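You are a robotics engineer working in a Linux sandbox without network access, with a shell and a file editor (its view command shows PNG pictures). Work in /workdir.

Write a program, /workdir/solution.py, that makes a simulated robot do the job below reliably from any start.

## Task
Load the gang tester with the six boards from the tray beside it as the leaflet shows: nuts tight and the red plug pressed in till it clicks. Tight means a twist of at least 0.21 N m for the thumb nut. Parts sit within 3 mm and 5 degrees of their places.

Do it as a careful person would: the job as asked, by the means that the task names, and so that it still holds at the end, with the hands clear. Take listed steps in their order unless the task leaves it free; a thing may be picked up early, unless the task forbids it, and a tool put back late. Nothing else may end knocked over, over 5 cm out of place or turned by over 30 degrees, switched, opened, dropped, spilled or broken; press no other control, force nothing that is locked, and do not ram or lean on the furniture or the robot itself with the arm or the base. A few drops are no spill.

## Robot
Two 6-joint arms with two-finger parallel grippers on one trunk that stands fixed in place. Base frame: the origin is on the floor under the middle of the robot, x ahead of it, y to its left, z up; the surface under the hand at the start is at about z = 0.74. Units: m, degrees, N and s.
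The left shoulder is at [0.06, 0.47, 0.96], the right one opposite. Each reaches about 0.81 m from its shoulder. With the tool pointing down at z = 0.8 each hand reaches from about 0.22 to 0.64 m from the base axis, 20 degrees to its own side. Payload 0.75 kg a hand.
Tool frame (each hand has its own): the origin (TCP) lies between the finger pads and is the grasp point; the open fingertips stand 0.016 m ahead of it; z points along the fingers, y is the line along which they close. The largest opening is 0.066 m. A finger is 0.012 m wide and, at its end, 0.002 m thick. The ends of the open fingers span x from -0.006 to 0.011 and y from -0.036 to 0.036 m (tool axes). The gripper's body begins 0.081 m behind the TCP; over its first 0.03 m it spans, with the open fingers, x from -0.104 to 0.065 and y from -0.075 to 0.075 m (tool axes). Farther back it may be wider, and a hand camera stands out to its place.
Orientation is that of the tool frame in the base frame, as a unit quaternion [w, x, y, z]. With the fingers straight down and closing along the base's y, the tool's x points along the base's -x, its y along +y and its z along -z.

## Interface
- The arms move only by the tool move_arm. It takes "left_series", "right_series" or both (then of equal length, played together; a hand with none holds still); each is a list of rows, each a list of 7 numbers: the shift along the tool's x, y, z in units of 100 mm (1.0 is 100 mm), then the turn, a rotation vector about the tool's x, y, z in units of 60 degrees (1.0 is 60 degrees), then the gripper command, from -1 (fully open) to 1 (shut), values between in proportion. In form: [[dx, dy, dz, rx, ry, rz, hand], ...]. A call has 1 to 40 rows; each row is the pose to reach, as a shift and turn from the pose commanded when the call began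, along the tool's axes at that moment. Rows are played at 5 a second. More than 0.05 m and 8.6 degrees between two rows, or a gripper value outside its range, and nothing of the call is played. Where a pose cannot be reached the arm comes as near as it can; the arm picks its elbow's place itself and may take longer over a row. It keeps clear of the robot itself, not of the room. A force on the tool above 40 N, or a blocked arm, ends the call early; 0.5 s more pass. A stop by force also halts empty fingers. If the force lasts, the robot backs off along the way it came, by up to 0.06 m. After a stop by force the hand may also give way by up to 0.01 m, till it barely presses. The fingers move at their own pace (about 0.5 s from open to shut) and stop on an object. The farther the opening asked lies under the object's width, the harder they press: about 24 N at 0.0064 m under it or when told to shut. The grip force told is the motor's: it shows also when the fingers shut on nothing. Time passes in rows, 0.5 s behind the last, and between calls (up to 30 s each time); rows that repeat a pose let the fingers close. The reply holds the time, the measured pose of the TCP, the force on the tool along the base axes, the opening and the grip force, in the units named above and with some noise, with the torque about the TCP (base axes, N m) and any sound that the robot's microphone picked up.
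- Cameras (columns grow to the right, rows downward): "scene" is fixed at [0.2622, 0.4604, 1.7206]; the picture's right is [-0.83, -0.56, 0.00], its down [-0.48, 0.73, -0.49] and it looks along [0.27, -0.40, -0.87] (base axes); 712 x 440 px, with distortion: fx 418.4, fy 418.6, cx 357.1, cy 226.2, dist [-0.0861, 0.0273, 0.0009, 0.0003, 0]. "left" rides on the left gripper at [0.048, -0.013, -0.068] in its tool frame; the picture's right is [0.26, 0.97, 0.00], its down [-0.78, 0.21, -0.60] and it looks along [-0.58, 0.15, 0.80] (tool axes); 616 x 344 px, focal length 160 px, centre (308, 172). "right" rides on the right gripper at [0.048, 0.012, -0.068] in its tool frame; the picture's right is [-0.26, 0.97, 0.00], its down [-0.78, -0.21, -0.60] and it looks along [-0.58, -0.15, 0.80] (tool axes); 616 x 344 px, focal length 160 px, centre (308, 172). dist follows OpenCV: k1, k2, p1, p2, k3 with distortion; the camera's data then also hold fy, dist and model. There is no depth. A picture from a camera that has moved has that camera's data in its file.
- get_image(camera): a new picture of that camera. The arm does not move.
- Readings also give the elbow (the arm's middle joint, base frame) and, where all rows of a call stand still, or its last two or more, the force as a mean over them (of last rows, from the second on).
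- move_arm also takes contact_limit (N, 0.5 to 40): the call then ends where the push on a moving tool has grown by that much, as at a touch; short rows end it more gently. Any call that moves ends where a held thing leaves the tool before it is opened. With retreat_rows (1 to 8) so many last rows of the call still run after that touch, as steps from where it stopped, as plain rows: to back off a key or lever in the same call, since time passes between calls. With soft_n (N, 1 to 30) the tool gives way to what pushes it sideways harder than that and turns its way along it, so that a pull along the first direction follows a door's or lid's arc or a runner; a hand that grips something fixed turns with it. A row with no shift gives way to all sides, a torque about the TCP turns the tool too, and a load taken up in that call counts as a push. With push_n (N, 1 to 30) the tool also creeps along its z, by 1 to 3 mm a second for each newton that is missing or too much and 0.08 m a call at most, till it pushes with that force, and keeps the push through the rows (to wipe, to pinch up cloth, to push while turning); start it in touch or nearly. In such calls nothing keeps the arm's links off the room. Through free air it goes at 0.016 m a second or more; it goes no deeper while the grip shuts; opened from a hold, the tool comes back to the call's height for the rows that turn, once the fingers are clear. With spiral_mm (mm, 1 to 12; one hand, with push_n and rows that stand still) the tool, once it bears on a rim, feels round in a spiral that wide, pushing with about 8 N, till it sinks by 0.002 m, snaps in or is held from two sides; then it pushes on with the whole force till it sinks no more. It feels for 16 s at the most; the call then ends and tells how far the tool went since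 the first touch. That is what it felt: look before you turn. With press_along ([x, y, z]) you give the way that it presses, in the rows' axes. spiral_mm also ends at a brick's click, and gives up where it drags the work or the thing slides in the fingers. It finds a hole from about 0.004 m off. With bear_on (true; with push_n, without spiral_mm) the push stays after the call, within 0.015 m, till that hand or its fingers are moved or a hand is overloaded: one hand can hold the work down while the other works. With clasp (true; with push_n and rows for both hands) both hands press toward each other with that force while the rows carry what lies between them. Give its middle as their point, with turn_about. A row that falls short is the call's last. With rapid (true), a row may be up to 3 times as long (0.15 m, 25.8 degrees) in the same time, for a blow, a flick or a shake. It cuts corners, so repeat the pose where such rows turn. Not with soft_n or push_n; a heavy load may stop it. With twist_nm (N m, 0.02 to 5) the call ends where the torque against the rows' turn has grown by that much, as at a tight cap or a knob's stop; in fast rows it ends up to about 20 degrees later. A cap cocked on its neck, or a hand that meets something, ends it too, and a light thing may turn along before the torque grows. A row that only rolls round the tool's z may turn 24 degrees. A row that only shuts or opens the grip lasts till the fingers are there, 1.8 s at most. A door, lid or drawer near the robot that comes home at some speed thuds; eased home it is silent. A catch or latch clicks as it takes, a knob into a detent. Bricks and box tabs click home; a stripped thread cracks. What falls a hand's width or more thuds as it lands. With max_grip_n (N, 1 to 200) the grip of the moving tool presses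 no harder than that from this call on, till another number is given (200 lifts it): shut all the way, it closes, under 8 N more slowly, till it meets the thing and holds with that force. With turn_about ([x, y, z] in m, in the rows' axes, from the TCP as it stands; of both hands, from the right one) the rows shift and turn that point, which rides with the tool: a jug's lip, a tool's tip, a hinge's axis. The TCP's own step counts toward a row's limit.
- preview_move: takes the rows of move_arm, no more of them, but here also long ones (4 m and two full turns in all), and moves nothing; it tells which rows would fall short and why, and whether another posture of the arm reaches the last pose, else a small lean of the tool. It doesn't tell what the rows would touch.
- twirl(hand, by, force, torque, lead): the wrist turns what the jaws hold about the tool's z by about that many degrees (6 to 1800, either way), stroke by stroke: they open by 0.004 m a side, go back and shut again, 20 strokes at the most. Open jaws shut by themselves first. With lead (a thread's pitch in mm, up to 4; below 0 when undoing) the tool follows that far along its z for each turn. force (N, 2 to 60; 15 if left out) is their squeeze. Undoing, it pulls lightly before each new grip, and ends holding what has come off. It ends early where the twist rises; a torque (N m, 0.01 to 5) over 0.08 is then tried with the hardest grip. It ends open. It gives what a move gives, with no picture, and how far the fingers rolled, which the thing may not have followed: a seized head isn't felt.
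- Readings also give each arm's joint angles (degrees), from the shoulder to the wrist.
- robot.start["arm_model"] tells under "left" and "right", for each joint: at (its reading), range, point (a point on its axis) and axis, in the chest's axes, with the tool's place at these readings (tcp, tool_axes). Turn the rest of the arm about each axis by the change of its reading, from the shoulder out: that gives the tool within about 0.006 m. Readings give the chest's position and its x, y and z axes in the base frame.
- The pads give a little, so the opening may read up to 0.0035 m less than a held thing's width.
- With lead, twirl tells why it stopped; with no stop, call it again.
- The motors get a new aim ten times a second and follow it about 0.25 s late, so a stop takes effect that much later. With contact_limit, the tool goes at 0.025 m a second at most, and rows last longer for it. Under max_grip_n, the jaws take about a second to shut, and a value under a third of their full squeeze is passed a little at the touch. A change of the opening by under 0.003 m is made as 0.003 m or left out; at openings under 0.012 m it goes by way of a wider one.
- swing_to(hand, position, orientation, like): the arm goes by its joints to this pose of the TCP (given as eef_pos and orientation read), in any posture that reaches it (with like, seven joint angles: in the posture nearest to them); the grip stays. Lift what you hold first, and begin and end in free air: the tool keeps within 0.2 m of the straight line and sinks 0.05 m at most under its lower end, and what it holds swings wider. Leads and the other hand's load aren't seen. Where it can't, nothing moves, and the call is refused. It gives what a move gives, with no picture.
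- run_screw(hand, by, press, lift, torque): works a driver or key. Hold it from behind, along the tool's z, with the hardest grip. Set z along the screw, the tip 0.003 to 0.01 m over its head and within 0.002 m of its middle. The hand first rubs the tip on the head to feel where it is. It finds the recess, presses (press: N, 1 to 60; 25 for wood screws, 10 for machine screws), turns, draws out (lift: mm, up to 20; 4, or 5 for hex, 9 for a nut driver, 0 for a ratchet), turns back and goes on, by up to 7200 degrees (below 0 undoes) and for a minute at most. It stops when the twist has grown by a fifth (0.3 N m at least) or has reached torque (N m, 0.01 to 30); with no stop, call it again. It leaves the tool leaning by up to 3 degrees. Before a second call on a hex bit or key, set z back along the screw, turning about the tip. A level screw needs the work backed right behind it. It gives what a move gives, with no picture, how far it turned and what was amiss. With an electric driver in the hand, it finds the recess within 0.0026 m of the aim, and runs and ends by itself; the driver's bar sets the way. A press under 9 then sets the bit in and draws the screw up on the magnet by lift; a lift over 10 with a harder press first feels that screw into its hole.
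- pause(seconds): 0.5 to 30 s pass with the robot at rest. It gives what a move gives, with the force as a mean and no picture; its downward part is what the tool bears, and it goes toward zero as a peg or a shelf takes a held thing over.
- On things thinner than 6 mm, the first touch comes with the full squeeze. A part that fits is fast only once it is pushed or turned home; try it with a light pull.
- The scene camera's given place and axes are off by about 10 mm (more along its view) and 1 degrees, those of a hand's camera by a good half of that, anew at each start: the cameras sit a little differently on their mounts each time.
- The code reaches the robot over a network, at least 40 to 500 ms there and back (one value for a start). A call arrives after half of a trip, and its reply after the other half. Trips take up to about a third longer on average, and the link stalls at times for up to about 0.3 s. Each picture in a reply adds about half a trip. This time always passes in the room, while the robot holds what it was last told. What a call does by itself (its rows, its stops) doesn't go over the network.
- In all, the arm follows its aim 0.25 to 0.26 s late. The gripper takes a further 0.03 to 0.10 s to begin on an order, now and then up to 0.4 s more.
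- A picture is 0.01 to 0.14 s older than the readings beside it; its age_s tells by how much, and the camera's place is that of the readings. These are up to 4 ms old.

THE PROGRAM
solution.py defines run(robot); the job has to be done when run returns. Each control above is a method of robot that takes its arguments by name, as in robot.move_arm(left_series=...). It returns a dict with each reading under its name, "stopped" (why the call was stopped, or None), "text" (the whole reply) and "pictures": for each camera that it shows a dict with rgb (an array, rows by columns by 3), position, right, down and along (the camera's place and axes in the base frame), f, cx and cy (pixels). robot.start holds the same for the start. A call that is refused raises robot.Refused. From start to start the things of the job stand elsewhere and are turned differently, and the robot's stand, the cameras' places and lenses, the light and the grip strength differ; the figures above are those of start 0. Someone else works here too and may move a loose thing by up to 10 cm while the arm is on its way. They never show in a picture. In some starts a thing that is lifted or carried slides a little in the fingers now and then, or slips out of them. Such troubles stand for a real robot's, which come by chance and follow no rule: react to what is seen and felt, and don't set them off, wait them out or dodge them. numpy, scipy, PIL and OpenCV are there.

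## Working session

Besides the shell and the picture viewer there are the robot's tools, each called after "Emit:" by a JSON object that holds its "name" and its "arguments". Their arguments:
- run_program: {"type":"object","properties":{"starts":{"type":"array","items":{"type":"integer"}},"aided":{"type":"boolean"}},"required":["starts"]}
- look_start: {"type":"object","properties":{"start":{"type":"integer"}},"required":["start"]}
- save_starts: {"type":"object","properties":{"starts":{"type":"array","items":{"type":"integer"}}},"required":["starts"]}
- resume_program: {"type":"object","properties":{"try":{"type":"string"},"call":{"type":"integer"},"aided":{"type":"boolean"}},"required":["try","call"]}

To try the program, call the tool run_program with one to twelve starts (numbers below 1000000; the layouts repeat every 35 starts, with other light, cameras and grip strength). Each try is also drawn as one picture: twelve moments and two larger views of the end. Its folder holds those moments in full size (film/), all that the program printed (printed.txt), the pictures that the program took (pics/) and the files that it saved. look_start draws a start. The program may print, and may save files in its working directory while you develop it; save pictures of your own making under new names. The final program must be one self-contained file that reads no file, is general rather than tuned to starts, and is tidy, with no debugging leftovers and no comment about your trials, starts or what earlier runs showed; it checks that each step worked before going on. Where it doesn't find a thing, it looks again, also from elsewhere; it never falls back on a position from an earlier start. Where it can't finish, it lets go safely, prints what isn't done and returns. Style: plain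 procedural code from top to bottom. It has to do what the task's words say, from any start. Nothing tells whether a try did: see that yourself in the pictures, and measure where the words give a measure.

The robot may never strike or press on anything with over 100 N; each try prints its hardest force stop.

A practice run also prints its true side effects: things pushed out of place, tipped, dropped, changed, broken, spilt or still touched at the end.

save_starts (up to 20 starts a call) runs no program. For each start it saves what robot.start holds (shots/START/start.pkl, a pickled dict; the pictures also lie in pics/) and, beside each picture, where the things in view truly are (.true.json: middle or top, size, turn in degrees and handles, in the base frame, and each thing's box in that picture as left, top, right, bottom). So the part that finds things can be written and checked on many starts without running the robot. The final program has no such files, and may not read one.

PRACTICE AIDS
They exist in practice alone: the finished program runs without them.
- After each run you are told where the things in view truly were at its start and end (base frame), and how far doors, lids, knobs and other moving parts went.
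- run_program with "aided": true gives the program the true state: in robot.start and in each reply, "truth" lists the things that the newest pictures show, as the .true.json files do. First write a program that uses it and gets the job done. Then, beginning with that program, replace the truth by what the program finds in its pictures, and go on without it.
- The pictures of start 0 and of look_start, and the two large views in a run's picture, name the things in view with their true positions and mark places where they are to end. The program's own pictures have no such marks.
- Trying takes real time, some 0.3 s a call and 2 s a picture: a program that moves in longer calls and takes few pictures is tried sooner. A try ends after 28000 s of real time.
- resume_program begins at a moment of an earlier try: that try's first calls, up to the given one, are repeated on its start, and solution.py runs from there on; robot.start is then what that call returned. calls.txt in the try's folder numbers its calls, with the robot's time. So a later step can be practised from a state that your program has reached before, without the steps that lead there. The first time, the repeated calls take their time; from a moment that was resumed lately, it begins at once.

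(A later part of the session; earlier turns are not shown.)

```bash
cd /workdir && cat src/p3* src/p4* src/p5*
```

```text
# ---------------------------------------------------------------- fitting bodies to pictures

def pixel(view, p):
    return view.f * p[..., :2] / np.maximum(p[..., 2:], 1e-3) + view.centre


def rays(view, uv):
    return unit(np.c_[(np.asarray(uv, float) - view.centre) / view.f, np.ones(len(uv))])


def inside(view, uv, margin=2):
    h, w = view.rgb.shape[:2]
    return (uv[..., 0] > margin) & (uv[..., 0] < w - 1 - margin) & (uv[..., 1] > margin) & (uv[..., 1] < h - 1 - margin)


def sample(image, uv):
    flat = uv.reshape(-1, 2).astype(np.float32)
    grid = np.pad(flat, ((0, -len(flat) % 256 + 256), (0, 0))).reshape(-1, 256, 2)
    out = cv2.remap(image, grid, None, cv2.INTER_LINEAR, borderMode=cv2.BORDER_REPLICATE)
    return out.reshape(grid.shape[0] * 256, -1)[:len(flat)].reshape(*uv.shape[:-1], *image.shape[2:])


def cast(view, scene, uv):
    """What each pixel's ray meets first: distance, body, solid and shaded colour."""
    sight = rays(view, uv)
    middle = unit(sight.sum(0))
    spread = np.arccos(np.clip((sight @ middle).min(initial=1), -1, 1))
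    depth, owner, solid = np.full(len(uv), 9.0), np.full(len(uv), -1), np.full(len(uv), -1)
    colour = np.zeros((len(uv), 3))
    for k, (body, T) in enumerate(scene):
        local = inv(T) @ view.pose
        eye = local[:3, 3]
        c = (body.centre - eye) @ local[:3, :3]
        far = np.linalg.norm(c, axis=1)
        near = np.flatnonzero((far < body.radius) | (np.arccos(np.clip(c @ middle / far, -1, 1))
                                                     < spread + np.arcsin(np.minimum(body.radius / far, 1))))
        r, s = np.nonzero(far[near] ** 2 - np.maximum(sight @ c[near].T, 0) ** 2 < body.radius[near] ** 2)
        if not len(r):
            continue
        s, planes = near[s], body.planes
        rate = np.einsum('nfk,nk->nf', planes[s, :, :3], sight[r] @ local[:3, :3].T) + 1e-12
        t = -(planes[..., :3] @ eye + planes[..., 3])[s] / rate
        entering = np.where(rate < 0, t, -9)
        face, first = entering.argmax(1), entering.max(1)
        hit = np.flatnonzero((first > 0) & (first < np.where(rate > 0, t, 9).min(1)) & (first < depth[r]))
        hit = hit[np.argsort(-first[hit])]
        r, s = r[hit], s[hit]
        depth[r], owner[r], solid[r] = first[hit], k, s
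        colour[r] = body.colour[s] * (0.72 + 0.28 * planes[s, face[hit], :3] @ T[2, :3])[:, None]
    return depth, owner, solid, colour


def outline(view, body, T, others, backdrop=None, most=1000):
    """The visible edge samples of a body, each with the step in colour that is expected across it."""
    to_camera = inv(view.pose) @ T
    sight = inv(to_camera)[:3, 3] - body.point
    front1, front2 = (body.n1 * sight).sum(1) > 0, (body.n2 * sight).sum(1) > 0
    sharp = (body.n1 * body.n2).sum(1) < 0.8
    p = apply(to_camera, body.point)
    uv = pixel(view, p)
    keep = np.flatnonzero(((front1 != front2) | (front1 & sharp)) & (p[:, 2] > 0.015) & inside(view, uv))
    keep = keep[np.linspace(0, len(keep) - 1, min(len(keep), 2 * most)).astype(int)]
    p, uv = p[keep], uv[keep]
    normal = unit(pixel(view, p + 1e-4 * body.tangent[keep] @ to_camera[:3, :3].T) - uv) @ [[0, 1], [-1, 0]]
    found = cast(view, [(body, T)] + others, np.vstack([uv + k * normal for k in (-0.6, 0.6, -1.6, 1.6)]))
    depth, owner, solid, colour = (np.stack(np.split(a, 4)) for a in found)
    distance = np.linalg.norm(p, axis=1)
    own = (owner == 0) & (solid == body.solid[keep])
    intricate = np.array([False] + [other is not TABLE and other is not BODY['tray'] for other, _ in others] + [False])
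    hidden = (depth < distance + np.where(intricate[owner], 0.007, -0.008)) & ~own
    if backdrop is not None:
        colour[owner < 0], owner[owner < 0] = backdrop, 0
    step = colour[3] - colour[2]
    good = ((own & (depth > distance - 0.006))[:2].any(0) & ~hidden.any(0) & (owner >= 0).all(0)
            & (np.linalg.norm(step, axis=1) > 30) & ((step * (colour[1] - colour[0])).sum(1) > 0.3 * (step * step).sum(1)))
    return Record(point=body.point[keep[good]], uv=uv[good], normal=normal[good], step=step[good])


def measure(view, edges, span):
    """Where each edge sample truly lies along its normal, and how clearly it shows."""
    k = np.arange(-span - 2, span + 3)
    line = edges.uv[:, None] + k[:, None] * edges.normal[:, None]
    side = (edges.normal @ [[0, 1], [-1, 0]])[:, None]
    profile = np.einsum('nkc,nc->nk', sum(sample(view.rgb, line + a * side) for a in (-1, 0, 1)) / 3, unit(edges.step))
    g = (profile[:, 2:] - profile[:, :-2]) / np.linalg.norm(edges.step, axis=1)[:, None]
    peak = (g[:, 1:-1] >= g[:, 2:]) & (g[:, 1:-1] > g[:, :-2])
    merit = np.clip(g[:, 1:-1], 0, 0.7) * peak * np.exp(-0.5 * (k[2:-2] / (span + 0.5)) ** 2)
    i, n = merit.argmax(1) + 1, np.arange(len(g))
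    a, b, c = g[n, i - 1], g[n, i], g[n, i + 1]
    shift = k[i + 1] + np.clip((c - a) / np.maximum(4 * b - 2 * a - 2 * c, 1e-6), -0.5, 0.5)
    return edges.uv + shift[:, None] * edges.normal, np.clip((merit.max(1) - 0.1) / 0.3, 0, 1)


def fit(view, body, T, others, sigma, spans=(5, 3, 2), prior=None, backdrop=None):
    """Slide a body, held to a prior pose by sigma, till its edges lie on those of the picture.

    Gives the pose, the share of its edge samples that were found, their count, and the information in them.
    """
    prior, stiff = T if prior is None else prior, 1 / np.square(sigma)
    for span in spans:
        edges = outline(view, body, T, others, backdrop)
        if len(edges.uv) < 12:
            return Record(pose=T, share=0.0, count=0, info=np.zeros((6, 6)))
        target, clear = measure(view, edges, span)
        for scale in span * np.array([1, 0.6, 0.4, 0.3]):
            to_camera = inv(view.pose) @ T
            p = apply(to_camera, edges.point)
            miss = ((pixel(view, p) - target) * edges.normal).sum(1)
            pull = np.c_[edges.normal, -(edges.normal * p[:, :2]).sum(1) / p[:, 2]] * view.f / p[:, 2:] @ to_camera[:3, :3]
            J = np.c_[pull, np.radians(np.cross(edges.point, pull))]
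            weight = clear / (1 + (miss / scale) ** 2) ** 2
            info = J.T @ (J * weight[:, None])
            T = T @ nudge(-np.linalg.solve(info + np.diag(stiff), J.T @ (weight * miss) + stiff * between(prior, T)))
    return Record(pose=T, share=np.mean((clear > 0.2) & (np.abs(miss) < 1)), count=len(miss), info=info)


def search(view, body, T, others, poses, blur=1.5, backdrop=None):
    """How well the body's edges, as they show at T, agree with the picture at each of many poses near it."""
    edges = outline(view, body, T, others, backdrop, most=300)
    if len(edges.uv) < 12:
        return np.zeros(len(poses))
    if blur not in view.slopes:
        soft = cv2.GaussianBlur(view.rgb, (0, 0), blur)
        view.slopes[blur] = [cv2.Sobel(soft, -1, dx, 1 - dx, scale=blur * 0.3) for dx in (1, 0)]
    want = edges.step / (edges.step ** 2).sum(1)[:, None]
    merits = []
    for some in np.array_split(np.asarray(poses), len(poses) // 300 + 1):
        uv = pixel(view, apply(inv(view.pose) @ some, edges.point))
        g = sum((sample(slope, uv) * want).sum(2) * n for slope, n in zip(view.slopes[blur], edges.normal.T))
        merits.append((np.clip(g, -0.2, 0.6) * inside(view, uv)).mean(1))
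    return np.concatenate(merits)


# ---------------------------------------------------------------- where a hand truly is

# An arm's errors: joint offsets, sag, gains, the base against the tester, the fingers against the wrist.
ERROR = np.r_[[2.5] * 6, 0, 0.5, 0.5, 0.5, 0.5, 0, [0.015] * 6, 0.03, 0.03, 0.008, 0.7, 0.7, 3, [0.0015] * 3, [0.5] * 3]
DRIFT = np.r_[[0.1, 0.12, 0.15, 0.2, 0.2, 0.2], np.zeros(24)]
OPEN = build([solid for s in (-1, 1) for solid in moved(finger_solids(s)[:2], frame([0, 0.033 * s, 0]))], 0.001)
TABLE_TOP = 0.74
FIXED = [(TESTER, np.eye(4)), (TABLE, np.eye(4))]


def slack(arm, q, error):
    upper, fore, _, twist, tilt = levers(arm.side, q)
    return error[:6] + error[6:12] * [0, upper + fore, fore, twist, tilt, 0] + error[12:18] * (q - [35, 40, 60, 0, 60, 0])


def locate(arm, q=None, error=None):
    """The true pose of the fingers at these readings of the joints."""
    q, error = arm.q if q is None else q, arm.error if error is None else error
    return nudge(error[18:24]) @ arm.base @ forward(arm.side, q + slack(arm, q, error)) @ nudge(error[24:])


def joints(arm, T):
    """The readings at which the fingers truly have this pose."""
    q = inverse(arm.side, inv(nudge(arm.error[18:24]) @ arm.base) @ T @ inv(nudge(arm.error[24:])))
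    return q - slack(arm, q - arm.error[:6], arm.error)


def snap(arm):
    """A picture from the hand's camera, its colours evened out by those of the table."""
    picture = arm.robot.get_image(camera=arm.name)['pictures'][arm.name]
    rgb = picture['rgb'].astype(np.float32)
    r, g, b = rgb.transpose(2, 0, 1)
    table = (g > 1.2 * r) & (b > 1.2 * r) & (np.abs(b - 1.03 * g) < 0.2 * g) & (g > 60)
    if table.sum() > 5000:
        arm.balance = (TEAL / np.median(rgb[table], 0)).astype(np.float32)
    axes = Rotation.from_matrix(np.transpose([picture['right'], picture['down'], picture['along']])).as_matrix()
    return Record(rgb=rgb * arm.balance, f=picture['f'], centre=np.array([picture['cx'], picture['cy']]) - 0.5, slopes={},
                  q=arm.q, gap=arm.gap, pose=inv(forward(arm.side, arm.q)) @ frame(picture['position'], axes))


def find_fingers(view):
    """Fit the open fingers to a picture whose pose is the camera's given place on the hand."""
    T, backdrop = np.eye(4), (150, 170, 170)
    for step, blur in ((0.004, 3), (0.0015, 1.5)):
        poses = [frame(step * np.array(d)) @ T for d in product(range(-4, 5), repeat=3)]
        T = poses[search(view, OPEN, T, [], poses, blur, backdrop).argmax()]
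    found = fit(view, OPEN, T, [], [0.01] * 3 + [0.15] * 3, (4, 3, 2, 2), np.eye(4), backdrop)
    return found.share, inv(found.pose) @ view.pose


def find_tester(arm, views):
    """Search the table for the tester, and refer the arm to it."""
    steps = np.arange(-0.048, 0.05, 0.008)
    shifts = np.array([frame([x, y, 0], rz(a)) for x, y, a in product(steps, steps, range(-20, 21, 5))])
    for view in views:
        T = forward(arm.side, view.q)
        view.pose, hand, tries = T @ arm.eye, fingers(T, view.gap), []
        for x, y in product(np.arange(0.4, 0.75, 0.1), np.arange(-0.3, 0.35, 0.1)):
            S = frame([x, y, TABLE_TOP])
            merit = search(view, TESTER, S, hand + [(TABLE, S)], S @ shifts, 2.5)
            tries.append((merit.max(), S @ shifts[merit.argmax()]))
        for _, S in sorted(tries, key=lambda t: -t[0])[:4]:
            found = fit(view, TESTER, S, hand + [(TABLE, S)], [0.02] * 3 + [4] * 3, (6, 5, 4, 3, 2, 2))
            if found.share > 0.6 and found.count > 350:
                arm.base = inv(frame([*found.pose[:2, 3], TABLE_TOP], rz(heading(found.pose))))
                return True
    return False


def learn(arm, view, things=()):
    """Place the picture by the tester in it, and correct the arm's errors by that. Tells whether the tester showed."""
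    T = locate(arm, view.q)
    view.pose = T @ arm.eye
    others = [(TABLE, np.eye(4))] + fingers(T, view.gap) + list(things)
    H = np.transpose([between(np.eye(4), T @ inv(locate(arm, view.q, arm.error + d))) for d in 1e-4 * np.eye(len(ERROR))]) / 1e-4
    arm.doubt += np.diag((DRIFT * min(1, 0.2 + np.abs(view.q - arm.seen_at).max() / 30)) ** 2)
    arm.seen_at = view.q
    spread = H @ arm.doubt @ H.T
    starts = [np.eye(4)]
    if np.trace(spread[3:, 3:]) > 1:
        poses = np.array([nudge(x) for x in np.random.default_rng(0).multivariate_normal(np.zeros(6), spread, 4000)])
        starts = poses[np.argsort(-search(view, TESTER, np.eye(4), others, poses, 2.5))[:5]]
    found = max((fit(view, TESTER, S, others, [0.02] * 3 + [4] * 3, (5, 3, 2, 2)) for S in starts), key=lambda f: f.share)
    if found.share < (0.5 if found.count > 350 else 0.68) or found.count < 180:
        return False
    noise = np.linalg.inv(found.info * 150 / found.count + np.diag([1e2] * 3 + [1e-3] * 3))
    gain = arm.doubt @ H.T @ np.linalg.inv(spread + noise)
    arm.error = arm.error + gain @ between(np.eye(4), found.pose)
    arm.doubt = arm.doubt - gain @ H @ arm.doubt
    view.pose = locate(arm, view.q) @ arm.eye
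    return True


# ---------------------------------------------------------------- finding things

# For each kind: the turn after which it looks the same, its patch's size, the edge samples that must show.
LOOKS = dict(board=(360, 0.02, 200), head=(360, 0.014, 180), bar=(180, 0.016, 180), nut=(10, 0.009, 70), plug=(180, 0.009, 60))
LYING = [0.01, 0.01, 0.002, 0.4, 0.4, 10]
UPRIGHT = np.cos(np.radians(4))
IN_TRAY, ON_TABLE = 0.036, dict(board=0.004, head=0, bar=0, nut=0, plug=0)


def placed(things, without=None):
    return [(BODY[t.kind], t.pose) for t in things if t is not without and t.state != 'held']


def apart(A, B):
    return np.linalg.norm(A[:2, 3] - B[:2, 3])


def level(T):
    return frame(T[:3, 3], rz(heading(T)))


def resting(T):
    return level(T) if T[2, 2] > UPRIGHT else T


def coloured(kind, rgb):
    r, g, b = np.moveaxis(rgb, -1, 0)
    return dict(board=(g > 1.1 * b) & (g > 1.04 * r) & (g > 110) & (r > 0.75 * g), head=(r > 1.08 * g) & (g > 0.55 * r) & (g > 1.1 * b),
                bar=(b > 1.3 * g) & (b > 2 * r), nut=rgb.max(-1) < 105, plug=(r > 1.7 * g) & (r > 1.6 * b))[kind]


def patches(view, kind, floor, scene):
    """Points on a level where the picture has a patch of a thing's colour and size that the scene doesn't explain."""
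    step, top = LOOKS[kind][1] / 4, 0.8 * BODY[kind].corners[:, 2].max()
    grid = np.stack(np.meshgrid(np.arange(-0.35, 0.26, step), np.arange(-0.62, 0.58, step), [floor + top]), -1)[:, :, 0]
    p = apply(inv(view.pose), grid)
    uv = pixel(view, p)
    match = coloured(kind, sample(view.rgb, uv)) & inside(view, uv) & (p[..., 2] > 0.02)
    if match.any():
        match[match] = cast(view, scene, uv[match])[0] > np.linalg.norm(p[match], axis=1) + 0.001
    match = match.astype(np.float32)
    merit = cv2.GaussianBlur(match, (0, 0), 4) - cv2.GaussianBlur(match, (0, 0), 9)
    peak = (merit >= cv2.dilate(merit, np.ones((9, 9)))) & (merit > 0.09)
    return (grid[peak] - [0, 0, top])[np.argsort(-merit[peak])[:10]]


def recognise(view, kind, T, scene):
    """The best fit of a thing near a pose, however it is turned about the upright."""
    body, (turn, size, least), tries = BODY[kind], LOOKS[kind], []
    steps = product(range(-11, 12) if kind == 'bar' else range(-4, 5), range(-4, 5), (-5, 0, 5))
    shifts = np.array([frame([x * size / 5, y * size / 5, 0], rz(a)) for x, y, a in steps])
    for yaw in range(0, turn, 15):
        S = frame(T[:3, 3], rz(yaw) @ T[:3, :3])
        merit = search(view, body, S, scene, S @ shifts, 1.3)
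        tries.append((merit.max(), S @ shifts[merit.argmax()]))
    tries = [fit(view, body, S, scene, LYING, (3, 2, 2)) for _, S in sorted(tries, key=lambda t: -t[0])[:4]]
    return max(tries, key=lambda f: f.share * min(f.count, least))


def convincing(kind, found):
    return found.share > 0.68 and found.count >= LOOKS[kind][2]


def refit(view, thing, scene):
    """The best fit of a thing near its known pose; a head is tried both ways round."""
    turns = (0, 180) if thing.kind == 'head' else (0,)
    return max((fit(view, BODY[thing.kind], thing.pose @ frame(R=rz(a)), scene, LYING) for a in turns), key=lambda f: f.share)


def loose(things, kind):
    return [t for t in things if t.kind == kind and t.state == 'loose']


def update(things, view, kind):
    """Bring the loose things of a kind up to date from a picture: refit the known, add the new, drop the gone."""
    known, (_, size, least) = loose(things, kind), LOOKS[kind]
    rest = FIXED + view.hand + placed(t for t in things if t.kind != kind or t.state != 'loose')
    fits = [refit(view, thing, rest + placed(known, thing)) for thing in known]
    for thing, found in zip(known, fits):
        if found.count >= least and found.share < 0.5:
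            thing.merit = 0
    sure = [f.pose for f in fits if f.share > 0.8]
    explained = rest + [(BODY[kind], T) for T in sure]
    for p in [p for floor in [ON_TABLE[kind]] + [IN_TRAY] * (kind == 'board') for p in patches(view, kind, floor, explained)]:
        if not any(apart(T, frame(p)) < size for T in sure):
            fits.append(recognise(view, kind, frame(p), rest + placed(t for t in known if apart(t.pose, frame(p)) > 2 * size)))
            sure += [fits[-1].pose] * int(fits[-1].share > 0.85)
    for found in sorted((f for f in fits if convincing(kind, f)), key=lambda f: -f.share * min(f.count, 2 * least)):
        sight = unit(found.pose[:3, 3] - view.pose[:3, 3])
        near = [t for t in known if apart(t.pose, found.pose) < 2 * size
                or np.linalg.norm(np.cross(t.pose[:3, 3] - view.pose[:3, 3], sight)) < size]
        if not near:
            near.append(Record(kind=kind, state='loose', merit=0, view=None))
            known += near
            things += near
        merit = found.share ** 3 * found.count / np.linalg.norm(found.pose[:3, 3] - view.pose[:3, 3])
        if near[0].view is not view and merit > 0.4 * near[0].merit:
            near[0].pose, near[0].merit, near[0].view = found.pose, merit, view
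    things[:] = [t for t in things if t.merit > 0]
    if kind == 'board':
        update_tray(things, view)


def update_tray(things, view):
    """Put the tray where its pockets hold the boards that lie at its height, and its rim fits the picture."""
    boards = [t for t in loose(things, 'board') if abs(t.pose[2, 3] - IN_TRAY) < 0.008]
    fresh = sorted((t for t in boards if t.view is view), key=lambda t: -t.merit)[:2]
    if fresh:
        before = [t.pose for t in things if t.kind == 'tray']
        poses = [raised(level(t.pose), -IN_TRAY) @ inv(pocket) for t, pocket in product(fresh, POCKETS)] + before
        merit = [sum(apart(P @ pocket, t.pose) < 0.01 for pocket, t in product(POCKETS, boards))
                 + search(view, BODY['tray'], P, FIXED + view.hand, [P], 2.5)[0] + 0.2 * any(apart(P, B) < 0.01 for B in before)
                 for P in poses]
        things[:] = [t for t in things if t.kind != 'tray']
        things.append(Record(kind='tray', state='fixed', merit=1, view=view, pose=poses[np.argmax(merit)]))


def find_leaflet(view):
    """The pose of the leaflet that stands behind the tester."""
    body, scene, T = BODY['leaflet'], FIXED + view.hand, frame([0.18, 0, 0])
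    poses = [frame([x, y, 0], rz(a)) for x, y, a in product(np.arange(0.12, 0.3, 0.005), np.arange(-0.2, 0.2, 0.008), range(-14, 15, 2))]
    return fit(view, body, poses[search(view, body, T, scene, poses, 2.5).argmax()], scene, [0.01, 0.01, 0.0002, 0.1, 0.1, 3])


def astray(thing, things):
    """Whether a thing lies neither flat on the table nor in a pocket of the tray."""
    pockets = [t.pose @ pocket for t in things if t.kind == 'tray' for pocket in POCKETS]
    low = thing.pose[2, 3] < ON_TABLE[thing.kind] + 0.012
    return thing.pose[2, 2] < UPRIGHT or not (low or any(apart(P, thing.pose) < 0.008 for P in pockets))


def odd_blobs(view, kind, scene):
    """Where the scene lies behind patches that have a thing's colour and shouldn't, the largest first."""
    uv = np.stack(np.meshgrid(*(np.arange(2, n, 3) for n in view.rgb.shape[1::-1])), -1)
    odd, depth = coloured(kind, sample(view.rgb, uv)), np.zeros(uv.shape[:2])
    if odd.any():
        depth[odd], owner, _, colour = cast(view, scene, uv[odd])
        ground = np.array([body is not BODY['leaflet'] and body is not BODY['stand'] for body, _ in scene] + [False])
        odd[odd] = ground[owner] & ~coloured(kind, colour) & (depth[odd] < 0.4)
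    count, label = cv2.connectedComponents(cv2.morphologyEx(odd.astype(np.uint8), cv2.MORPH_OPEN, np.ones((2, 2))))
    blobs = [(np.sum((3 * depth[label == k] / view.f) ** 2), np.median(depth[label == k]) * rays(view, uv[label == k]).mean(0))
             for k in range(1, count)]
    return [apply(view.pose, p) for area, p in sorted(blobs, key=lambda b: -b[0])[:3] if area > LOOKS[kind][1] ** 2]


def hunt(things, view, kind):
    """Look for a fallen thing, however it lies, and add it to those that are known."""
    body, scene, rng = BODY[kind], FIXED + view.hand + placed(things), np.random.default_rng(len(things))
    middle, (_, size, least) = frame(np.mean(body.bounds, 0)), LOOKS[kind]
    faces = [np.eye(3)] * 4 + [rx(90), rx(-90), ry(90), ry(-90)] * (kind != 'board')

    def best_near(T, spread, blur):
        steps = rng.normal(size=(600, 6)) * spread
        poses = np.tile(np.eye(4), (len(steps), 1, 1))
        poses[:, :3, :3], poses[:, :3, 3] = Rotation.from_rotvec(steps[:, 3:], degrees=True).as_matrix(), steps[:, :3]
        poses = T @ middle @ poses @ inv(middle)
        merit = search(view, body, T, scene, poses, blur)
        return merit.max(), poses[merit.argmax()]

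    for p in odd_blobs(view, kind, scene):
        tries = [(0, frame(p + rng.uniform(0, 0.035) * unit(view.pose[:3, 3] - p),
                           rx(rng.normal(0, 12)) @ ry(rng.normal(0, 12)) @ rz(yaw) @ face) @ inv(middle))
                 for yaw, face in product(range(0, 360, 10), faces)]
        for keep, spread, blur in ((None, 0.4, 3), (40, 0.2, 2), (15, 0.1, 1.5)):
            tries = sorted((best_near(T, spread * np.array([size] * 3 + [18] * 3), blur) for _, T in tries[:keep]), key=lambda t: -t[0])
        found = max((fit(view, body, T, scene, [0.01] * 3 + [10] * 3, (4, 3, 2, 2)) for _, T in tries[:8]),
                    key=lambda f: f.share * min(f.count, 1.5 * least))
        if convincing(kind, found) and clearance([(body, found.pose)], FIXED + placed(things), 0) > -0.006:
            things.append(Record(kind=kind, state='loose', merit=1, view=view, pose=found.pose))
            return
```

```bash
cd /workdir && cat src/p6* src/p7*
```

```text
# ---------------------------------------------------------------- moving an arm

LOWEST, HIGHEST = np.array([-100, -60, 20, -120, 12, -171]), np.array([100, 71, 165, 120, 122, 171])

STIFFNESS = np.array([4.6, 4.6, 13.6, 1.5, 2.7, 1.5])


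class Trouble(Exception):
    """A step that didn't work."""


def lag(side, q, sense, push=0):
    """How far the joints trail their command: by gravity, by friction against the way they last moved, by a push down."""
    upper, fore, hand, twist, tilt = levers(side, q)
    sag = [0, 0.891 * upper + 0.963 * fore + 0.118 * hand - 0.3, 0.159 + 0.254 * fore + 0.046 * hand, 0.374 * twist, 0.206 * tilt, 0]
    outer = FOREARM * fore + HAND * hand
    give = np.array([0, UPPER * upper + outer, outer, HAND * twist, HAND * tilt, 0]) / STIFFNESS
    return sag - push * give - sense * [0.05, 0.288 + 0.41 * upper + 0.27 * fore, 0.33, 0.13, 0.155, 0.146]


def note(arm, reply):
    turn = Rotation.from_quat(np.roll(reply[arm.name + '_orientation'], -1))
    arm.q = inverse(arm.side, frame(reply[arm.name + '_eef_pos'], turn.as_matrix()))
    arm.gap, arm.force, arm.torque = (np.array(reply[arm.name + key]) for key in ('_finger_gap', '_ft_force', '_torque'))
    arm.stopped, arm.heard = reply.get('stopped'), arm.heard + str(reply.get('heard') or '')


def anchor(arm):
    """Command the arm to just where it is, so that it presses on nothing and its command is known."""
    arm.goal, arm.sense = arm.q, np.zeros(6)
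    q = arm.q - lag(arm.side, arm.q, arm.sense)
    arm.aim = forward(arm.side, q)
    turn = np.roll(Rotation.from_matrix(arm.aim[:3, :3]).as_quat(), 1)
    with suppress(arm.robot.Refused):
        note(arm, arm.robot.swing_to(hand=arm.name, position=arm.aim[:3, 3].tolist(), orientation=turn.tolist(),
                                     like=np.insert(q, 2, 0).tolist()))


def send(arm, aims, **options):
    for start in range(0, len(aims), 40):
        some = aims[start:start + 40]
        rows = [[*(between(arm.aim, aim) / [0.1, 0.1, 0.1, 60, 60, 60]).tolist(), arm.grip] for aim in some]
        note(arm, arm.robot.move_arm(**{arm.name + '_series': rows}, **options))
        arm.aim = some[-1]
        if arm.stopped:
            reason = arm.stopped
            anchor(arm)
            raise Trouble(reason)


def play(arm, path, step=0.035, touching=False, push=0):
    """Lead the joints along a path with their lag made up for, in rows of about the given length.

    Where the hand is touching, its command stays as it is, and it may push down with so many newtons.
    """
    aims, aim = [arm.aim], arm.aim
    for q, load in zip(path, np.broadcast_to(push, len(path))):
        arm.sense = np.where(np.abs(q - arm.goal) > [0.03, 0.06, 0.1, 0.15, 0.15, 0.15], np.sign(q - arm.goal), arm.sense)
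        for p in np.linspace(arm.goal, q, int(np.abs(q - arm.goal).max() / max(0.2, 12 * step)) + 2):
            before, aim = aim, forward(arm.side, p - lag(arm.side, p, arm.sense, load))
            d = between(aims[-1], aim)
            if before is not aims[-1] and (np.linalg.norm(d[:3]) > step or np.linalg.norm(d[3:]) > min(8, 300 * step)):
                aims.append(before)
        arm.goal = q
    send(arm, aims[1:] + [aim, aim])
    if not touching:
        arm.goal = arm.q


def within_reach(arm, T, elbow=LOWEST[2] + 2):
    """The joints for a pose; where that would stretch the elbow too far, the hand leans outward."""
    for _ in range(50):
        q = joints(arm, T)
        if q[2] > elbow:
            break
        outward = T[:3, 3] - apply(arm.base, shoulder(arm.side))
        T = frame(T[:3, 3], Rotation.from_rotvec(0.006 * unit(np.cross(T[:3, 2], outward))).as_matrix() @ T[:3, :3])
    return q


def straight(arm, A, B, elbow=LOWEST[2] + 2):
    d = between(A, B)
    count = int(max(np.linalg.norm(d[:3]) / 0.015, np.linalg.norm(d[3:]) / 8)) + 1
    return [within_reach(arm, A @ nudge(d * (k + 1) / count), elbow) for k in range(count)]


def upward(arm, q, height):
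    """The way straight up from a posture, without stretching the arm much farther."""
    A = locate(arm, q)
    return [q] + straight(arm, A, raised(A, height), np.clip(q[2] - 1, LOWEST[2] + 2, 40))


def slide(arm, T, step=0.012, touching=False):
    play(arm, straight(arm, locate(arm, arm.goal), T), step, touching)


def ease(arm):
    """Take any push off the hand."""
    arm.goal, arm.sense = arm.q, np.zeros(6)
    play(arm, [arm.q])


def set_fingers(arm, gap, **options):
    """Open to a gap, or shut with 0, while the arm holds still."""
    arm.grip = float(np.clip(1 - gap / 0.033, -1, 1))
    send(arm, [arm.aim] * 2, **options)


def hand_bodies(arm, T):
    return [(PALM, T)] + fingers(T, arm.gap) + ([(BODY[arm.load.kind], T @ arm.held)] if arm.load else [])


def obstacles(things, without=None):
    return FIXED + placed(things, without)


def travel(arm, things, q):
    """Go to a posture: up, across and down, no higher than it takes to clear everything."""
    anchor(arm)
    start, end, scene = locate(arm)[2, 3], locate(arm, q)[2, 3], obstacles(things)
    best = Record(room=-1)
    for height in np.arange(max(start, end), 0.32, 0.02).tolist() or [end]:
        rise, fall = upward(arm, arm.q, height - start), upward(arm, q, height - end)[::-1]
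        room = 0.02
        for p in np.linspace(rise[-1], fall[0], int(np.abs((rise[-1] - fall[0]) * [1, 1, 1, 0.3, 0.3, 0.2]).max() / 1.2) + 3):
            room = clearance(hand_bodies(arm, locate(arm, p)), scene, room) if room > best.room else room
        if room > best.room:
            best = Record(room=room, path=rise + fall)
        if room > 0.0199:
            break
    if best.room < 0.003:
        raise Trouble('no free way for the arm')
    play(arm, best.path)


# ---------------------------------------------------------------- choosing a grip

# For each kind: the ways to grip it (place along it, turn, width), their height, how low the fingertips go,
# how far above its seat it first meets something, and how high it may seem to stand when it is in.
GRASP = dict(board=Record(ways=[(0, 0, 0.056), (-0.004, 0, 0.056), (-0.009, 0, 0.056)], z=0.0008, low=-0.003, entry=0.004, play=0.0019),
             head=Record(ways=[(-0.008, 0, 0.0438), (-0.014, 0, 0.0438), (0, 0, 0.0438), (0, 90, 0.05)], z=0.012, low=0.003, entry=0.010, play=0.0019),
             bar=Record(ways=[(0, 0, 0.024), (0.025, 0, 0.024), (-0.025, 0, 0.024)], z=0.007, low=0.002, entry=0.025, play=0.0022),
             nut=Record(ways=[(0, 0, 0.0276)], z=0.0095, low=0.002, entry=0.0075, play=0.0037),
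             plug=Record(ways=[(0, 0, 0.0212), (0, 90, 0.0304)], z=0.024, low=0.014, entry=0.005, play=0.0022))
TIP, SPARE, HOVER = np.array([[-0.004, 0, 0.016], [0.010, 0, 0.016]]), 0.012, 0.009


def grip_pose(kind, x, yaw, pitch, roll):
    """The hand's pose in a thing's frame, its fingers passing through the grip's place down to the lowest level allowed."""
    spec = GRASP[kind]
    T = tool_pose([x, 0, spec.z], yaw, pitch, roll) @ frame([-0.003, 0, 0])
    return T @ frame([0, 0, (spec.low - apply(T, TIP)[:, 2].min()) / T[2, 2]])


def opening(width):
    return min(width + SPARE, 0.066)


def alike(kind, T):
    """The poses in which a thing looks as it does at T."""
    return [T @ frame(R=rz(a)) for a in range(0, 360, max(LOOKS[kind][0], 20))]


def stance(arm, T, height):
    """A cost for working at a pose and above it, by the joints' nearness to their limits; infinite if out of reach."""
    q = np.array([joints(arm, raised(T, h)) for h in (0, height)])
    if (q < LOWEST).any() or (q > HIGHEST).any() or q[:, 2].min() < 29:
        return np.inf
    return max(0, 44 - q[:, 2].min()) ** 2 / 30 + max(0, q[:, 1].max() - 66) + max(0, np.abs(q[:, 5]).max() - 160) / 10


def crowding(width, T, scene):
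    """A cost for how near the open hand comes to other things on its way down to a pose."""
    room = 0.008
    for h in (0, 0.015, 0.035):
        S = raised(T, h)
        room = clearance(fingers(S, opening(width)), scene, room) if room > 0 else room
        room = clearance([(PALM, S)], scene, room + 0.004) - 0.004 if room > 0 else room
    return np.inf if room < 0.0005 else (0.008 - room) * 250


def best_source(arm, things, G, width, sources):
    """The cost, the thing and its pose, for the source that is easiest to take with a given grip."""
    best = (np.inf, None, None)
    for cost, thing, S in sorted(((stance(arm, S @ G, 0.02), t, S) for t, S in sources), key=lambda start: start[0]):
        if cost < best[0] - 0.4:
            best = min(best, (cost + crowding(width, S @ G, obstacles(things, thing)), thing, S), key=lambda start: start[0])
    return best


def choose_grip(arms, things, kind, sources, targets):
    """The best way for one arm to take one of the sources, each a thing and its pose, to one of the targets."""
    ends, best = [], Record(cost=np.inf)
    for arm, (rank, (x, yaw, width)), pitch, roll in product(arms, enumerate(GRASP[kind].ways), range(-57, 58, 3), (0, 180)):
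        G = grip_pose(kind, x, yaw, pitch, roll)
        sight = np.degrees(np.arccos(unit(apply(G, arm.eye[:3, 3]) - [x, 0, 0])[2]))
        cost, way = abs(pitch) / 20 + max(0, sight - 25) / 15 + rank / 3, Record(arm=arm, G=G, width=width, start=(0,))
        ends += [(cost + stance(arm, D @ G, GRASP[kind].entry + HOVER), way, D) for D in targets]
    for cost, way, D in sorted(ends, key=lambda end: end[0]):
        if cost + way.start[0] < best.cost - 0.4:
            cost += crowding(way.width, D @ way.G, obstacles(things))
        if cost + way.start[0] < best.cost - 0.4:
            way.start = way.start if way.start[1:] else best_source(way.arm, things, way.G, way.width, sources)
            if cost + way.start[0] < best.cost:
                best = Record(cost=cost + way.start[0], thing=way.start[1], source=way.start[2], target=D, **vars(way))
    return best


def free_spots(things, kind):
    """Poses on the table in front of the tester, where both arms can take a thing with any grip."""
    spots = [frame([x, y, ON_TABLE[kind]], rz(yaw)) for x, y in product((-0.21, -0.25), (0.03, 0.11, -0.05)) for yaw in range(0, 360, 30)]
    return [T for T in spots if clearance([(BODY[kind], T)], [(TESTER, np.eye(4))] + placed(things), 0.021) > 0.02]


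def plan(arms, things, kind, targets):
    """The next carry for a seat: straight there, or else to a spot from which a better grip can be had."""
    choice = [thing for thing in loose(things, kind) if astray(thing, things)] or loose(things, kind)
    sources = [(thing, T) for thing in choice for T in alike(kind, resting(thing.pose))]
    direct = choose_grip(arms, things, kind, sources, targets)
    if direct.cost < 4.5:
        return direct
    onward = choose_grip(arms, things, kind, [(None, T) for T in free_spots(things, kind)], targets)
    if direct.cost <= onward.cost + 1:
        return direct
    relay = choose_grip(arms, things, kind, sources, alike(kind, onward.source))
    return relay if relay.cost < np.inf else direct


def seats():
    """Where everything belongs, in the order of the leaflet; what is hard to reach comes first in each step."""
    columns = (0, COLUMN, -COLUMN)
    nests = [frame([0, y, 0], rz(a)) for y, a in product(columns, (0, 180))]
    return ([('board', nest @ frame([0.066, 0, 0.0555])) for nest in nests]
            + [('head', nest @ frame([0.033, 0, 0.0577])) for nest in nests]
            + [('bar', frame([0, y, 0.0764])) for y in columns] + [('nut', frame([0, y, 0.0955])) for y in columns]
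            + [('plug', frame([-0.0598, -0.1488, 0.046]))])
```

```bash
cd /workdir && cat src/p8.py src/p8n.py src/p9.py
```

```text
# ---------------------------------------------------------------- looking about

# Where a hand looks from (base frame, for the right hand): x, y, z, yaw, pitch, roll.
LOOKOUTS = [(0.47, -0.12, 1.0, 20, 35, 170), (0.36, 0.0, 0.92, 25, 28, 170), (0.50, -0.08, 0.93, 30, 10, 0),
            (0.56, -0.33, 0.97, 5, 35, 185), (0.44, -0.36, 0.98, 5, 25, 185)]
REST = (0.36, -0.40, 1.0, 0, 15, 190)


def connect(robot, name, side):
    arm = Record(robot=robot, name=name, side=side, grip=-1.0, load=None, held=None, heard='',
                 base=None, error=np.zeros(len(ERROR)), doubt=np.diag(ERROR ** 2),
                 seen_at=np.zeros(6), balance=np.ones(3, np.float32))
    note(arm, robot.start)
    anchor(arm)
    return arm


def posture(arm, x, y, z, yaw, pitch, roll):
    return inverse(arm.side, tool_pose([x, arm.side * y, z], arm.side * yaw, pitch, arm.side * roll))


def parked(arm):
    return np.abs(arm.q - posture(arm, *REST)).max() < 5


def park(arm, things):
    if not parked(arm):
        travel(arm, things, posture(arm, *REST))


def look(arm, things):
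    view = snap(arm)
    load = [(BODY[arm.load.kind], locate(arm) @ arm.held)] if arm.load else []
    view.placed = learn(arm, view, placed(things) + load)
    view.hand = fingers(locate(arm), arm.gap)
    return view


def update_all(things, view):
    for kind in LOOKS:
        update(things, view, kind)


def calibrate(arm, things):
    """Look the table over, and learn from that where the camera sits on the hand and how the arm errs."""
    views = []
    for lookout in LOOKOUTS:
        play(arm, [posture(arm, *lookout)])
        views.append(snap(arm))
    play(arm, [posture(arm, *REST)])
    arm.eye = max((find_fingers(view) for view in views), key=lambda f: f[0])[1]
    if not find_tester(arm, views) or not any([learn(arm, view) for view in views]):
        raise Trouble('the tester is not in sight')
    for view in views:
        T = locate(arm, view.q)
        view.pose, view.hand = T @ arm.eye, fingers(T, view.gap)
        update_all(things, view)


def lost(things, kind):
    return sum(t.kind == kind for t in things) < sum(wanted == kind for wanted, _ in seats())


def scan(arm, things, kind):
    """Look at what lies about, and hunt for a thing of a kind if one is missing."""
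    view = look(arm, things)
    update_all(things, view)
    if lost(things, kind):
        hunt(things, view, kind)
    return view


def survey(arms, things, kind):
    """Look from one place after another, never quite the same, till no thing of a kind is missing and a loose one shows."""
    arms = sorted(arms, key=parked)
    for (arm, other), lookout in product((arms, arms[::-1]), LOOKOUTS):
        with suppress(Trouble):
            park(other, things)
            arm.grip = -1.0
            travel(arm, things, posture(arm, *lookout + np.random.uniform([-0.03, -0.03, 0, -10, 0, 0], [0.02, 0.03, 0.02, 10, 5, 0])))
            view = scan(arm, things, kind)
            if not lost(things, kind) and any(thing.view is view for thing in loose(things, kind)):
                return


# ---------------------------------------------------------------- taking up and setting down

PRESS, CATCH = 6, 0.005


def fit_load(arm, view, scene):
    """Fit the load to a picture: as it was held, unless its having slid in the fingers fits clearly better."""
    body, T = BODY[arm.load.kind], locate(arm)
    slips = [T @ frame([0.002 * x, 0, 0.002 * z], ry(5 * a)) @ arm.held for x, z, a in product(range(-6, 7), range(-6, 7), range(-3, 4))]
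    starts = [T @ arm.held, slips[search(view, body, T @ arm.held, scene, slips).argmax()]]
    pinched = np.abs(arm.held[1, :3])
    sigma = np.r_[0.004 - 0.0033 * pinched, 0.7 + 5.3 * pinched]
    kept = fit(view, body, starts[0], scene, np.minimum(sigma, [0.0007] * 3 + [0.7] * 3), (3, 2, 2))
    slid = max((fit(view, body, S, scene, sigma, (3, 2, 2)) for S in starts), key=lambda f: f.share)
    return kept if slid.share < kept.share + 20 / (kept.count + 100) - 0.04 else slid


def check_load(arm, things):
    """Measure how the load sits in the fingers, and give its pose."""
    view = look(arm, things)
    found = fit_load(arm, view, FIXED + view.hand + placed(things))
    if found.share > 0.55 and found.count > 40:
        arm.held = inv(locate(arm)) @ found.pose
    return locate(arm) @ arm.held


def sighted(thing, view, expected):
    """The thing's pose as this picture shows it, turned as expected."""
    if thing.view is not view:
        thing.merit = 0
        raise Trouble(f'a {thing.kind} is not where it was')
    seen = min(alike(thing.kind, resting(thing.pose)), key=lambda T: np.abs(between(expected, T)[3:]).max())
    seen = frame(seen[:3, 3], expected[:3, :3]) if thing.kind == 'nut' else seen
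    if apart(seen, expected) > 0.015 or np.abs(between(expected, seen)[3:]).max() > 10:
        raise Trouble(f'a {thing.kind} has moved')
    return seen


def pick(arm, things, grip):
    thing = grip.thing
    arm.grip = 1 - opening(grip.width) / 0.033
    travel(arm, things, within_reach(arm, raised(grip.source @ grip.G, 0.04)))
    thing.merit = 1
    view = look(arm, things)
    update_all(things, view)
    source = sighted(thing, view, grip.source)
    if crowding(grip.width - 0.003, raised(source @ grip.G, 0.002), obstacles(things, thing)) == np.inf:
        raise Trouble(f'no room to take a {thing.kind}')
    slide(arm, raised(source @ grip.G, 0.015))
    view = look(arm, things)
    update(things, view, thing.kind)
    source = sighted(thing, view, source)
    goal = raised(source @ grip.G, -0.0025 * (thing.kind == 'board'))
    slide(arm, goal, 0.006)
    miss = (goal - locate(arm))[:3, 3]
    if np.linalg.norm(miss * [1, 1, 0.7]) > 0.0035:
        slide(arm, frame(miss / 2) @ goal, 0.006)
    if (locate(arm) - goal)[2, 3] > 0.0055:
        raise Trouble(f'the fingers do not get down beside a {thing.kind}')
    set_fingers(arm, 0)
    if not -0.005 < arm.gap - grip.width < 0.002:
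        raise Trouble(f'the fingers missed a {thing.kind}')
    held = inv(locate(arm)) @ source
    arm.load, thing.state = thing, 'held'
    arm.held = frame(held[:3, 3] * [1, 0, 1], inv(grip.G)[:3, :3])
    play(arm, upward(arm, arm.q, 0.03), 0.012)
    check_load(arm, things)


def standing_off(kind, P, target):
    """How far the highest corner of a thing stands above its place."""
    corners = BODY[kind].corners * [1, 1, 0]
    return (apply(P, corners) - apply(target, corners))[:, 2].max()


def seated(kind, P, target, extra=0):
    return (standing_off(kind, P, target) < GRASP[kind].play + extra and apart(P, target) < 0.002 + extra
            and np.abs(between(target, P)[3:]).max() < 11)


def settle(arm, things, target):
    """Press the load lightly onto its place, steer it by the pictures and work it about till it drops in."""
    kind, shift = arm.load.kind, np.zeros(2)
    entry = height = GRASP[kind].entry
    for turn in range(7):
        depth = max(0, height - 0.002)
        ring = circle(*shift, min(0.001 + 0.0004 * turn, 0.003 if height else 0.0015), 8) if turn else []
        goals = [target @ frame([x, y, depth]) @ inv(arm.held) for x, y in [shift] + ring + [shift]]
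        down = straight(arm, locate(arm, arm.goal), goals[0])
        play(arm, down + [within_reach(arm, T) for T in goals[1:]], 0.004, True, [0] * len(down) + [PRESS] * len(goals[1:]))
        P = check_load(arm, things)
        if seated(kind, P, target):
            return True
        off = between(target, P)
        if off[2] > entry + 0.008:
            raise Trouble(f'something is in the way of a {kind}')
        shift, height = np.clip(shift - 0.6 * off[:2], -0.005, 0.005), off[2] if off[2] > entry - 0.003 else 0
    return False


def press_home(arm):
    """Push the load straight down, harder and harder, till it clicks."""
    q = joints(arm, raised(locate(arm), -0.002))
    for push in range(9, 36, 3):
        if arm.force[2] < 32 and not clicked(arm):
            play(arm, [q], 0.004, True, push)
    return clicked(arm)


def clicked(arm):
    return 'snap' in arm.heard or 'click' in arm.heard


def approach(arm, things, target):
    """Bring the load to just above its place."""
    height = GRASP[arm.load.kind].entry + HOVER
    travel(arm, things, within_reach(arm, raised(target @ inv(arm.held), height + 0.02), 30))
    check_load(arm, things)
    slide(arm, raised(target @ inv(arm.held), height))
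    check_load(arm, things)


def inspect(view, thing, things, target):
    """Fit a thing where it was let go. Where the picture agrees as well with its standing over the target, that holds."""
    body, scene = BODY[thing.kind], FIXED + view.hand + placed(things, thing)
    free = fit(view, body, thing.pose, scene, [0.01] * 3 + [5] * 3)
    over = fit(view, body, target, scene, [0.001, 0.001, 0.005, 2, 2, 3])
    return over if over.share > free.share - 0.04 else free


def release(arm, things, target):
    """Let go, back off, and see where the thing has come to lie. If it doesn't show, it counts as missing."""
    thing = arm.load
    thing.pose, thing.state, thing.merit, arm.load = locate(arm) @ arm.held, 'loose', 1, None
    ease(arm)
    set_fingers(arm, opening(arm.gap))
    play(arm, upward(arm, arm.q, 0.03), 0.012)
    found = inspect(look(arm, things), thing, things, target)
    thing.pose = found.pose
    if found.share < 0.55:
        thing.merit = 0
        raise Trouble(f'a {thing.kind} does not show where it was let go')


def set_down(arm, things, target):
    approach(arm, things, target)
    slide(arm, raised(target @ inv(arm.held), -0.003), 0.006, True)
    release(arm, things, target)


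def fit_in(arm, things, target):
    """Seat the load and let it go. The plug first rests on its catch and is then pressed home."""
    kind, arm.heard = arm.load.kind, ''
    rest = raised(target, CATCH * (kind == 'plug'))
    for _ in range(3):
        approach(arm, things, rest)
        T = raised(target @ inv(arm.held), 0.005)
        if crowding(arm.gap - 0.003, T, obstacles(things)) == np.inf or joints(arm, T)[2] < 25:
            raise Trouble(f'a {kind} has slid too far in the fingers')
        if settle(arm, things, rest) and (kind != 'plug' or press_home(arm)):
            return release(arm, things, target)
    raise Trouble(f'a {kind} does not go in')


# ---------------------------------------------------------------- turning a nut

TURNING, LEAD, TIGHT = raised(grip_pose('nut', 0, 0, 42, 0), 0.0015), 0.00125, 0.21


def stroke(arm, centre):
    """The headings, clockwise, over which the hand can turn a nut."""
    outward = centre - apply(arm.base, shoulder(arm.side))
    headings = np.degrees(np.arctan2(outward[1], outward[0])) + np.arange(60, -61, -2)
    return [a for a in headings if joints(arm, frame(centre, rz(a)) @ TURNING)[2] > 41]


def swing(arm, centre, first, last, push=0):
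    """Turn the hand about the upright through a point, from one heading to another."""
    headings = np.linspace(first, last, int(abs(last - first) / 7.5) + 2)
    play(arm, [joints(arm, frame(centre, rz(a)) @ TURNING) for a in headings], touching=True, push=push)


def gauge(arm, things, nut):
    """Measure how high a nut stands on its stud."""
    view = look(arm, things)
    scene = FIXED + view.hand + placed(things, nut)
    found = max((fit(view, BODY['nut'], raised(nut.pose, h), scene, [0.0003, 0.0003, 0.004, 0.1, 0.1, 0.1]) for h in (-0.003, 0, 0.003)),
                key=lambda f: f.share)
    if found.share < 0.55:
        raise Trouble('a nut does not show on its stud')
    nut.pose = frame([*nut.pose[:2, 3], found.pose[2, 3]])


def tighten(arm, things, nut):
    """Run a nut down stroke by stroke, and turn it on till the fingers slip. Tells whether it is tight on the bar.

    The twist is read halfway through a stroke, less what the joints' friction shows there with open fingers.
    """
    width, headings = GRASP['nut'].ways[0][2], stroke(arm, nut.pose[:3, 3])
    first, middle, last = headings[0], np.mean(headings), headings[-1]
    start, arm.grip = frame(nut.pose[:3, 3], rz(first)) @ TURNING, 1 - opening(width) / 0.033
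    travel(arm, things, within_reach(arm, raised(start, 0.025)))
    look(arm, things)
    slide(arm, start)
    gauge(arm, things, nut)
    swing(arm, nut.pose[:3, 3], first, middle)
    friction, twists = arm.torque[2], [0, 0]
    swing(arm, nut.pose[:3, 3], middle, first)
    for count in range(1, 41):
        centre = nut.pose[:3, 3]
        set_fingers(arm, 0)
        if abs(arm.gap - width) > 0.003:
            raise Trouble('the fingers missed a nut')
        push = 3 if centre[2] > BAR_TOP + 0.006 else 0
        swing(arm, centre, first, middle, push)
        twists.append(arm.torque[2] - friction)
        end = middle if twists[-1] > TIGHT else last
        if end != middle:
            swing(arm, centre, middle, last, push)
        set_fingers(arm, opening(width))
        nut.pose = frame([*centre[:2], max(BAR_TOP, centre[2] - LEAD * (first - end) / 360)])
        swing(arm, nut.pose[:3, 3], end, first)
        if count % 6 == 0 or end == middle:
            gauge(arm, things, nut)
        if sum(twist > 1.25 * TIGHT for twist in twists[-4:]) >= 3:
            break
    play(arm, upward(arm, arm.q, 0.03), 0.012)
    return nut.pose[2, 3] < BAR_TOP + 0.001 and sorted(twists)[-2] > TIGHT


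# ---------------------------------------------------------------- the job

def clear_off(arm, things, kind):
    """Open the hand, lift it clear, and see what lies under it."""
    if arm.load:
        arm.load.merit, arm.load = 0, None
    things[:] = [t for t in things if t.merit > 0]
    set_fingers(arm, opening(arm.gap) if arm.gap > 0.012 else 0.066)
    play(arm, upward(arm, arm.q, max(0.01, 0.15 - locate(arm)[2, 3])))
    scan(arm, things, kind)


def put_aside(arm, things, kind):
    """Lay the load on a free spot of the table."""
    G = inv(arm.held)
    play(arm, upward(arm, arm.q, 0.02), 0.012)
    spots = sorted(free_spots(things, kind), key=lambda T: stance(arm, T @ G, 0.03) + crowding(arm.gap, T @ G, obstacles(things)))
    if not spots:
        raise Trouble(f'no free spot for a {kind}')
    set_down(arm, things, spots[0])


def recover(arm, things, kind):
    """Get the hand empty and clear after a step that didn't work."""
    for attempt in range(4):
        try:
            holding = arm.load and arm.gap > 0.012 and attempt < 2
            return put_aside(arm, things, kind) if holding else clear_off(arm, things, kind)
        except Trouble as trouble:
            print(trouble)


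def carry(arms, things, kind, grip, seat):
    arm = grip.arm
    try:
        park(arms[arm is arms[0]], things)
        pick(arm, things, grip)
        (fit_in if apart(grip.target, seat) < 0.01 else set_down)(arm, things, grip.target)
    except Trouble as trouble:
        print(trouble)
        recover(arm, things, kind)


def occupant(arms, things, kind, targets):
    """The loose thing that has been seen to sit in a seat, if there is one. The plug must have clicked."""
    for thing, target in product(loose(things, kind), targets):
        if any(map(clicked, arms)) and apart(thing.pose, target) < 0.003 if kind == 'plug' else seated(kind, thing.pose, target, 0.0006):
            thing.state, thing.pose = 'set', target
            return thing
    return None


def install(arms, things, kind, seat):
    """Fill one seat. Gives the thing that sits there."""
    targets = alike(kind, seat)
    for _ in range(12):
        grip = plan(arms, things, kind, targets)
        if grip.cost < np.inf:
            carry(arms, things, kind, grip, seat)
        if grip.cost == np.inf or lost(things, kind):
            survey(arms, things, kind)
        thing = occupant(arms, things, kind, targets)
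        if thing:
            return thing
    raise Trouble(f'no {kind} could be seated')


def fasten(arms, things, nut):
    """Tighten a nut with the arm that has the longer stroke there."""
    other, arm = sorted(arms, key=lambda a: len(stroke(a, nut.pose[:3, 3])))
    for _ in range(3):
        try:
            park(other, things)
            if tighten(arm, things, nut):
                return
        except Trouble as trouble:
            print(trouble)
            recover(arm, things, 'nut')
    raise Trouble('a nut does not get tight')


def prepare(robot):
    left, right = arms = [connect(robot, 'left', -1), connect(robot, 'right', 1)]
    things = []
    play(left, [posture(left, *REST)])
    for arm in (right, left):
        calibrate(arm, things)
    things.append(Record(kind='stand', state='fixed', merit=1, view=None, pose=nudge(right.error[18:24]) @ right.base))
    for kind in LOOKS:
        if lost(things, kind):
            survey(arms, things, kind)
    return arms, things


def run(robot):
    arms, things, steps = [], [], seats()
    try:
        arms, things = prepare(robot)
        while steps:
            kind, seat = steps[0]
            thing = install(arms, things, kind, seat)
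            if kind == 'nut':
                fasten(arms, things, thing)
            steps.pop(0)
    except (Trouble, robot.Refused) as trouble:
        print(trouble)
    for arm in arms:
        with suppress(Trouble, robot.Refused):
            if arm.load:
                recover(arm, things, arm.load.kind)
            arm.grip = -1.0
            park(arm, things)
    for kind, seat in steps:
        print(f'not done: the {kind} at x = {seat[0, 3]:.3f}, y = {seat[1, 3]:.3f} of the tester')
    if not steps:
        print('done: boards, heads and bars seated, nuts tight, plug clicked in')
```

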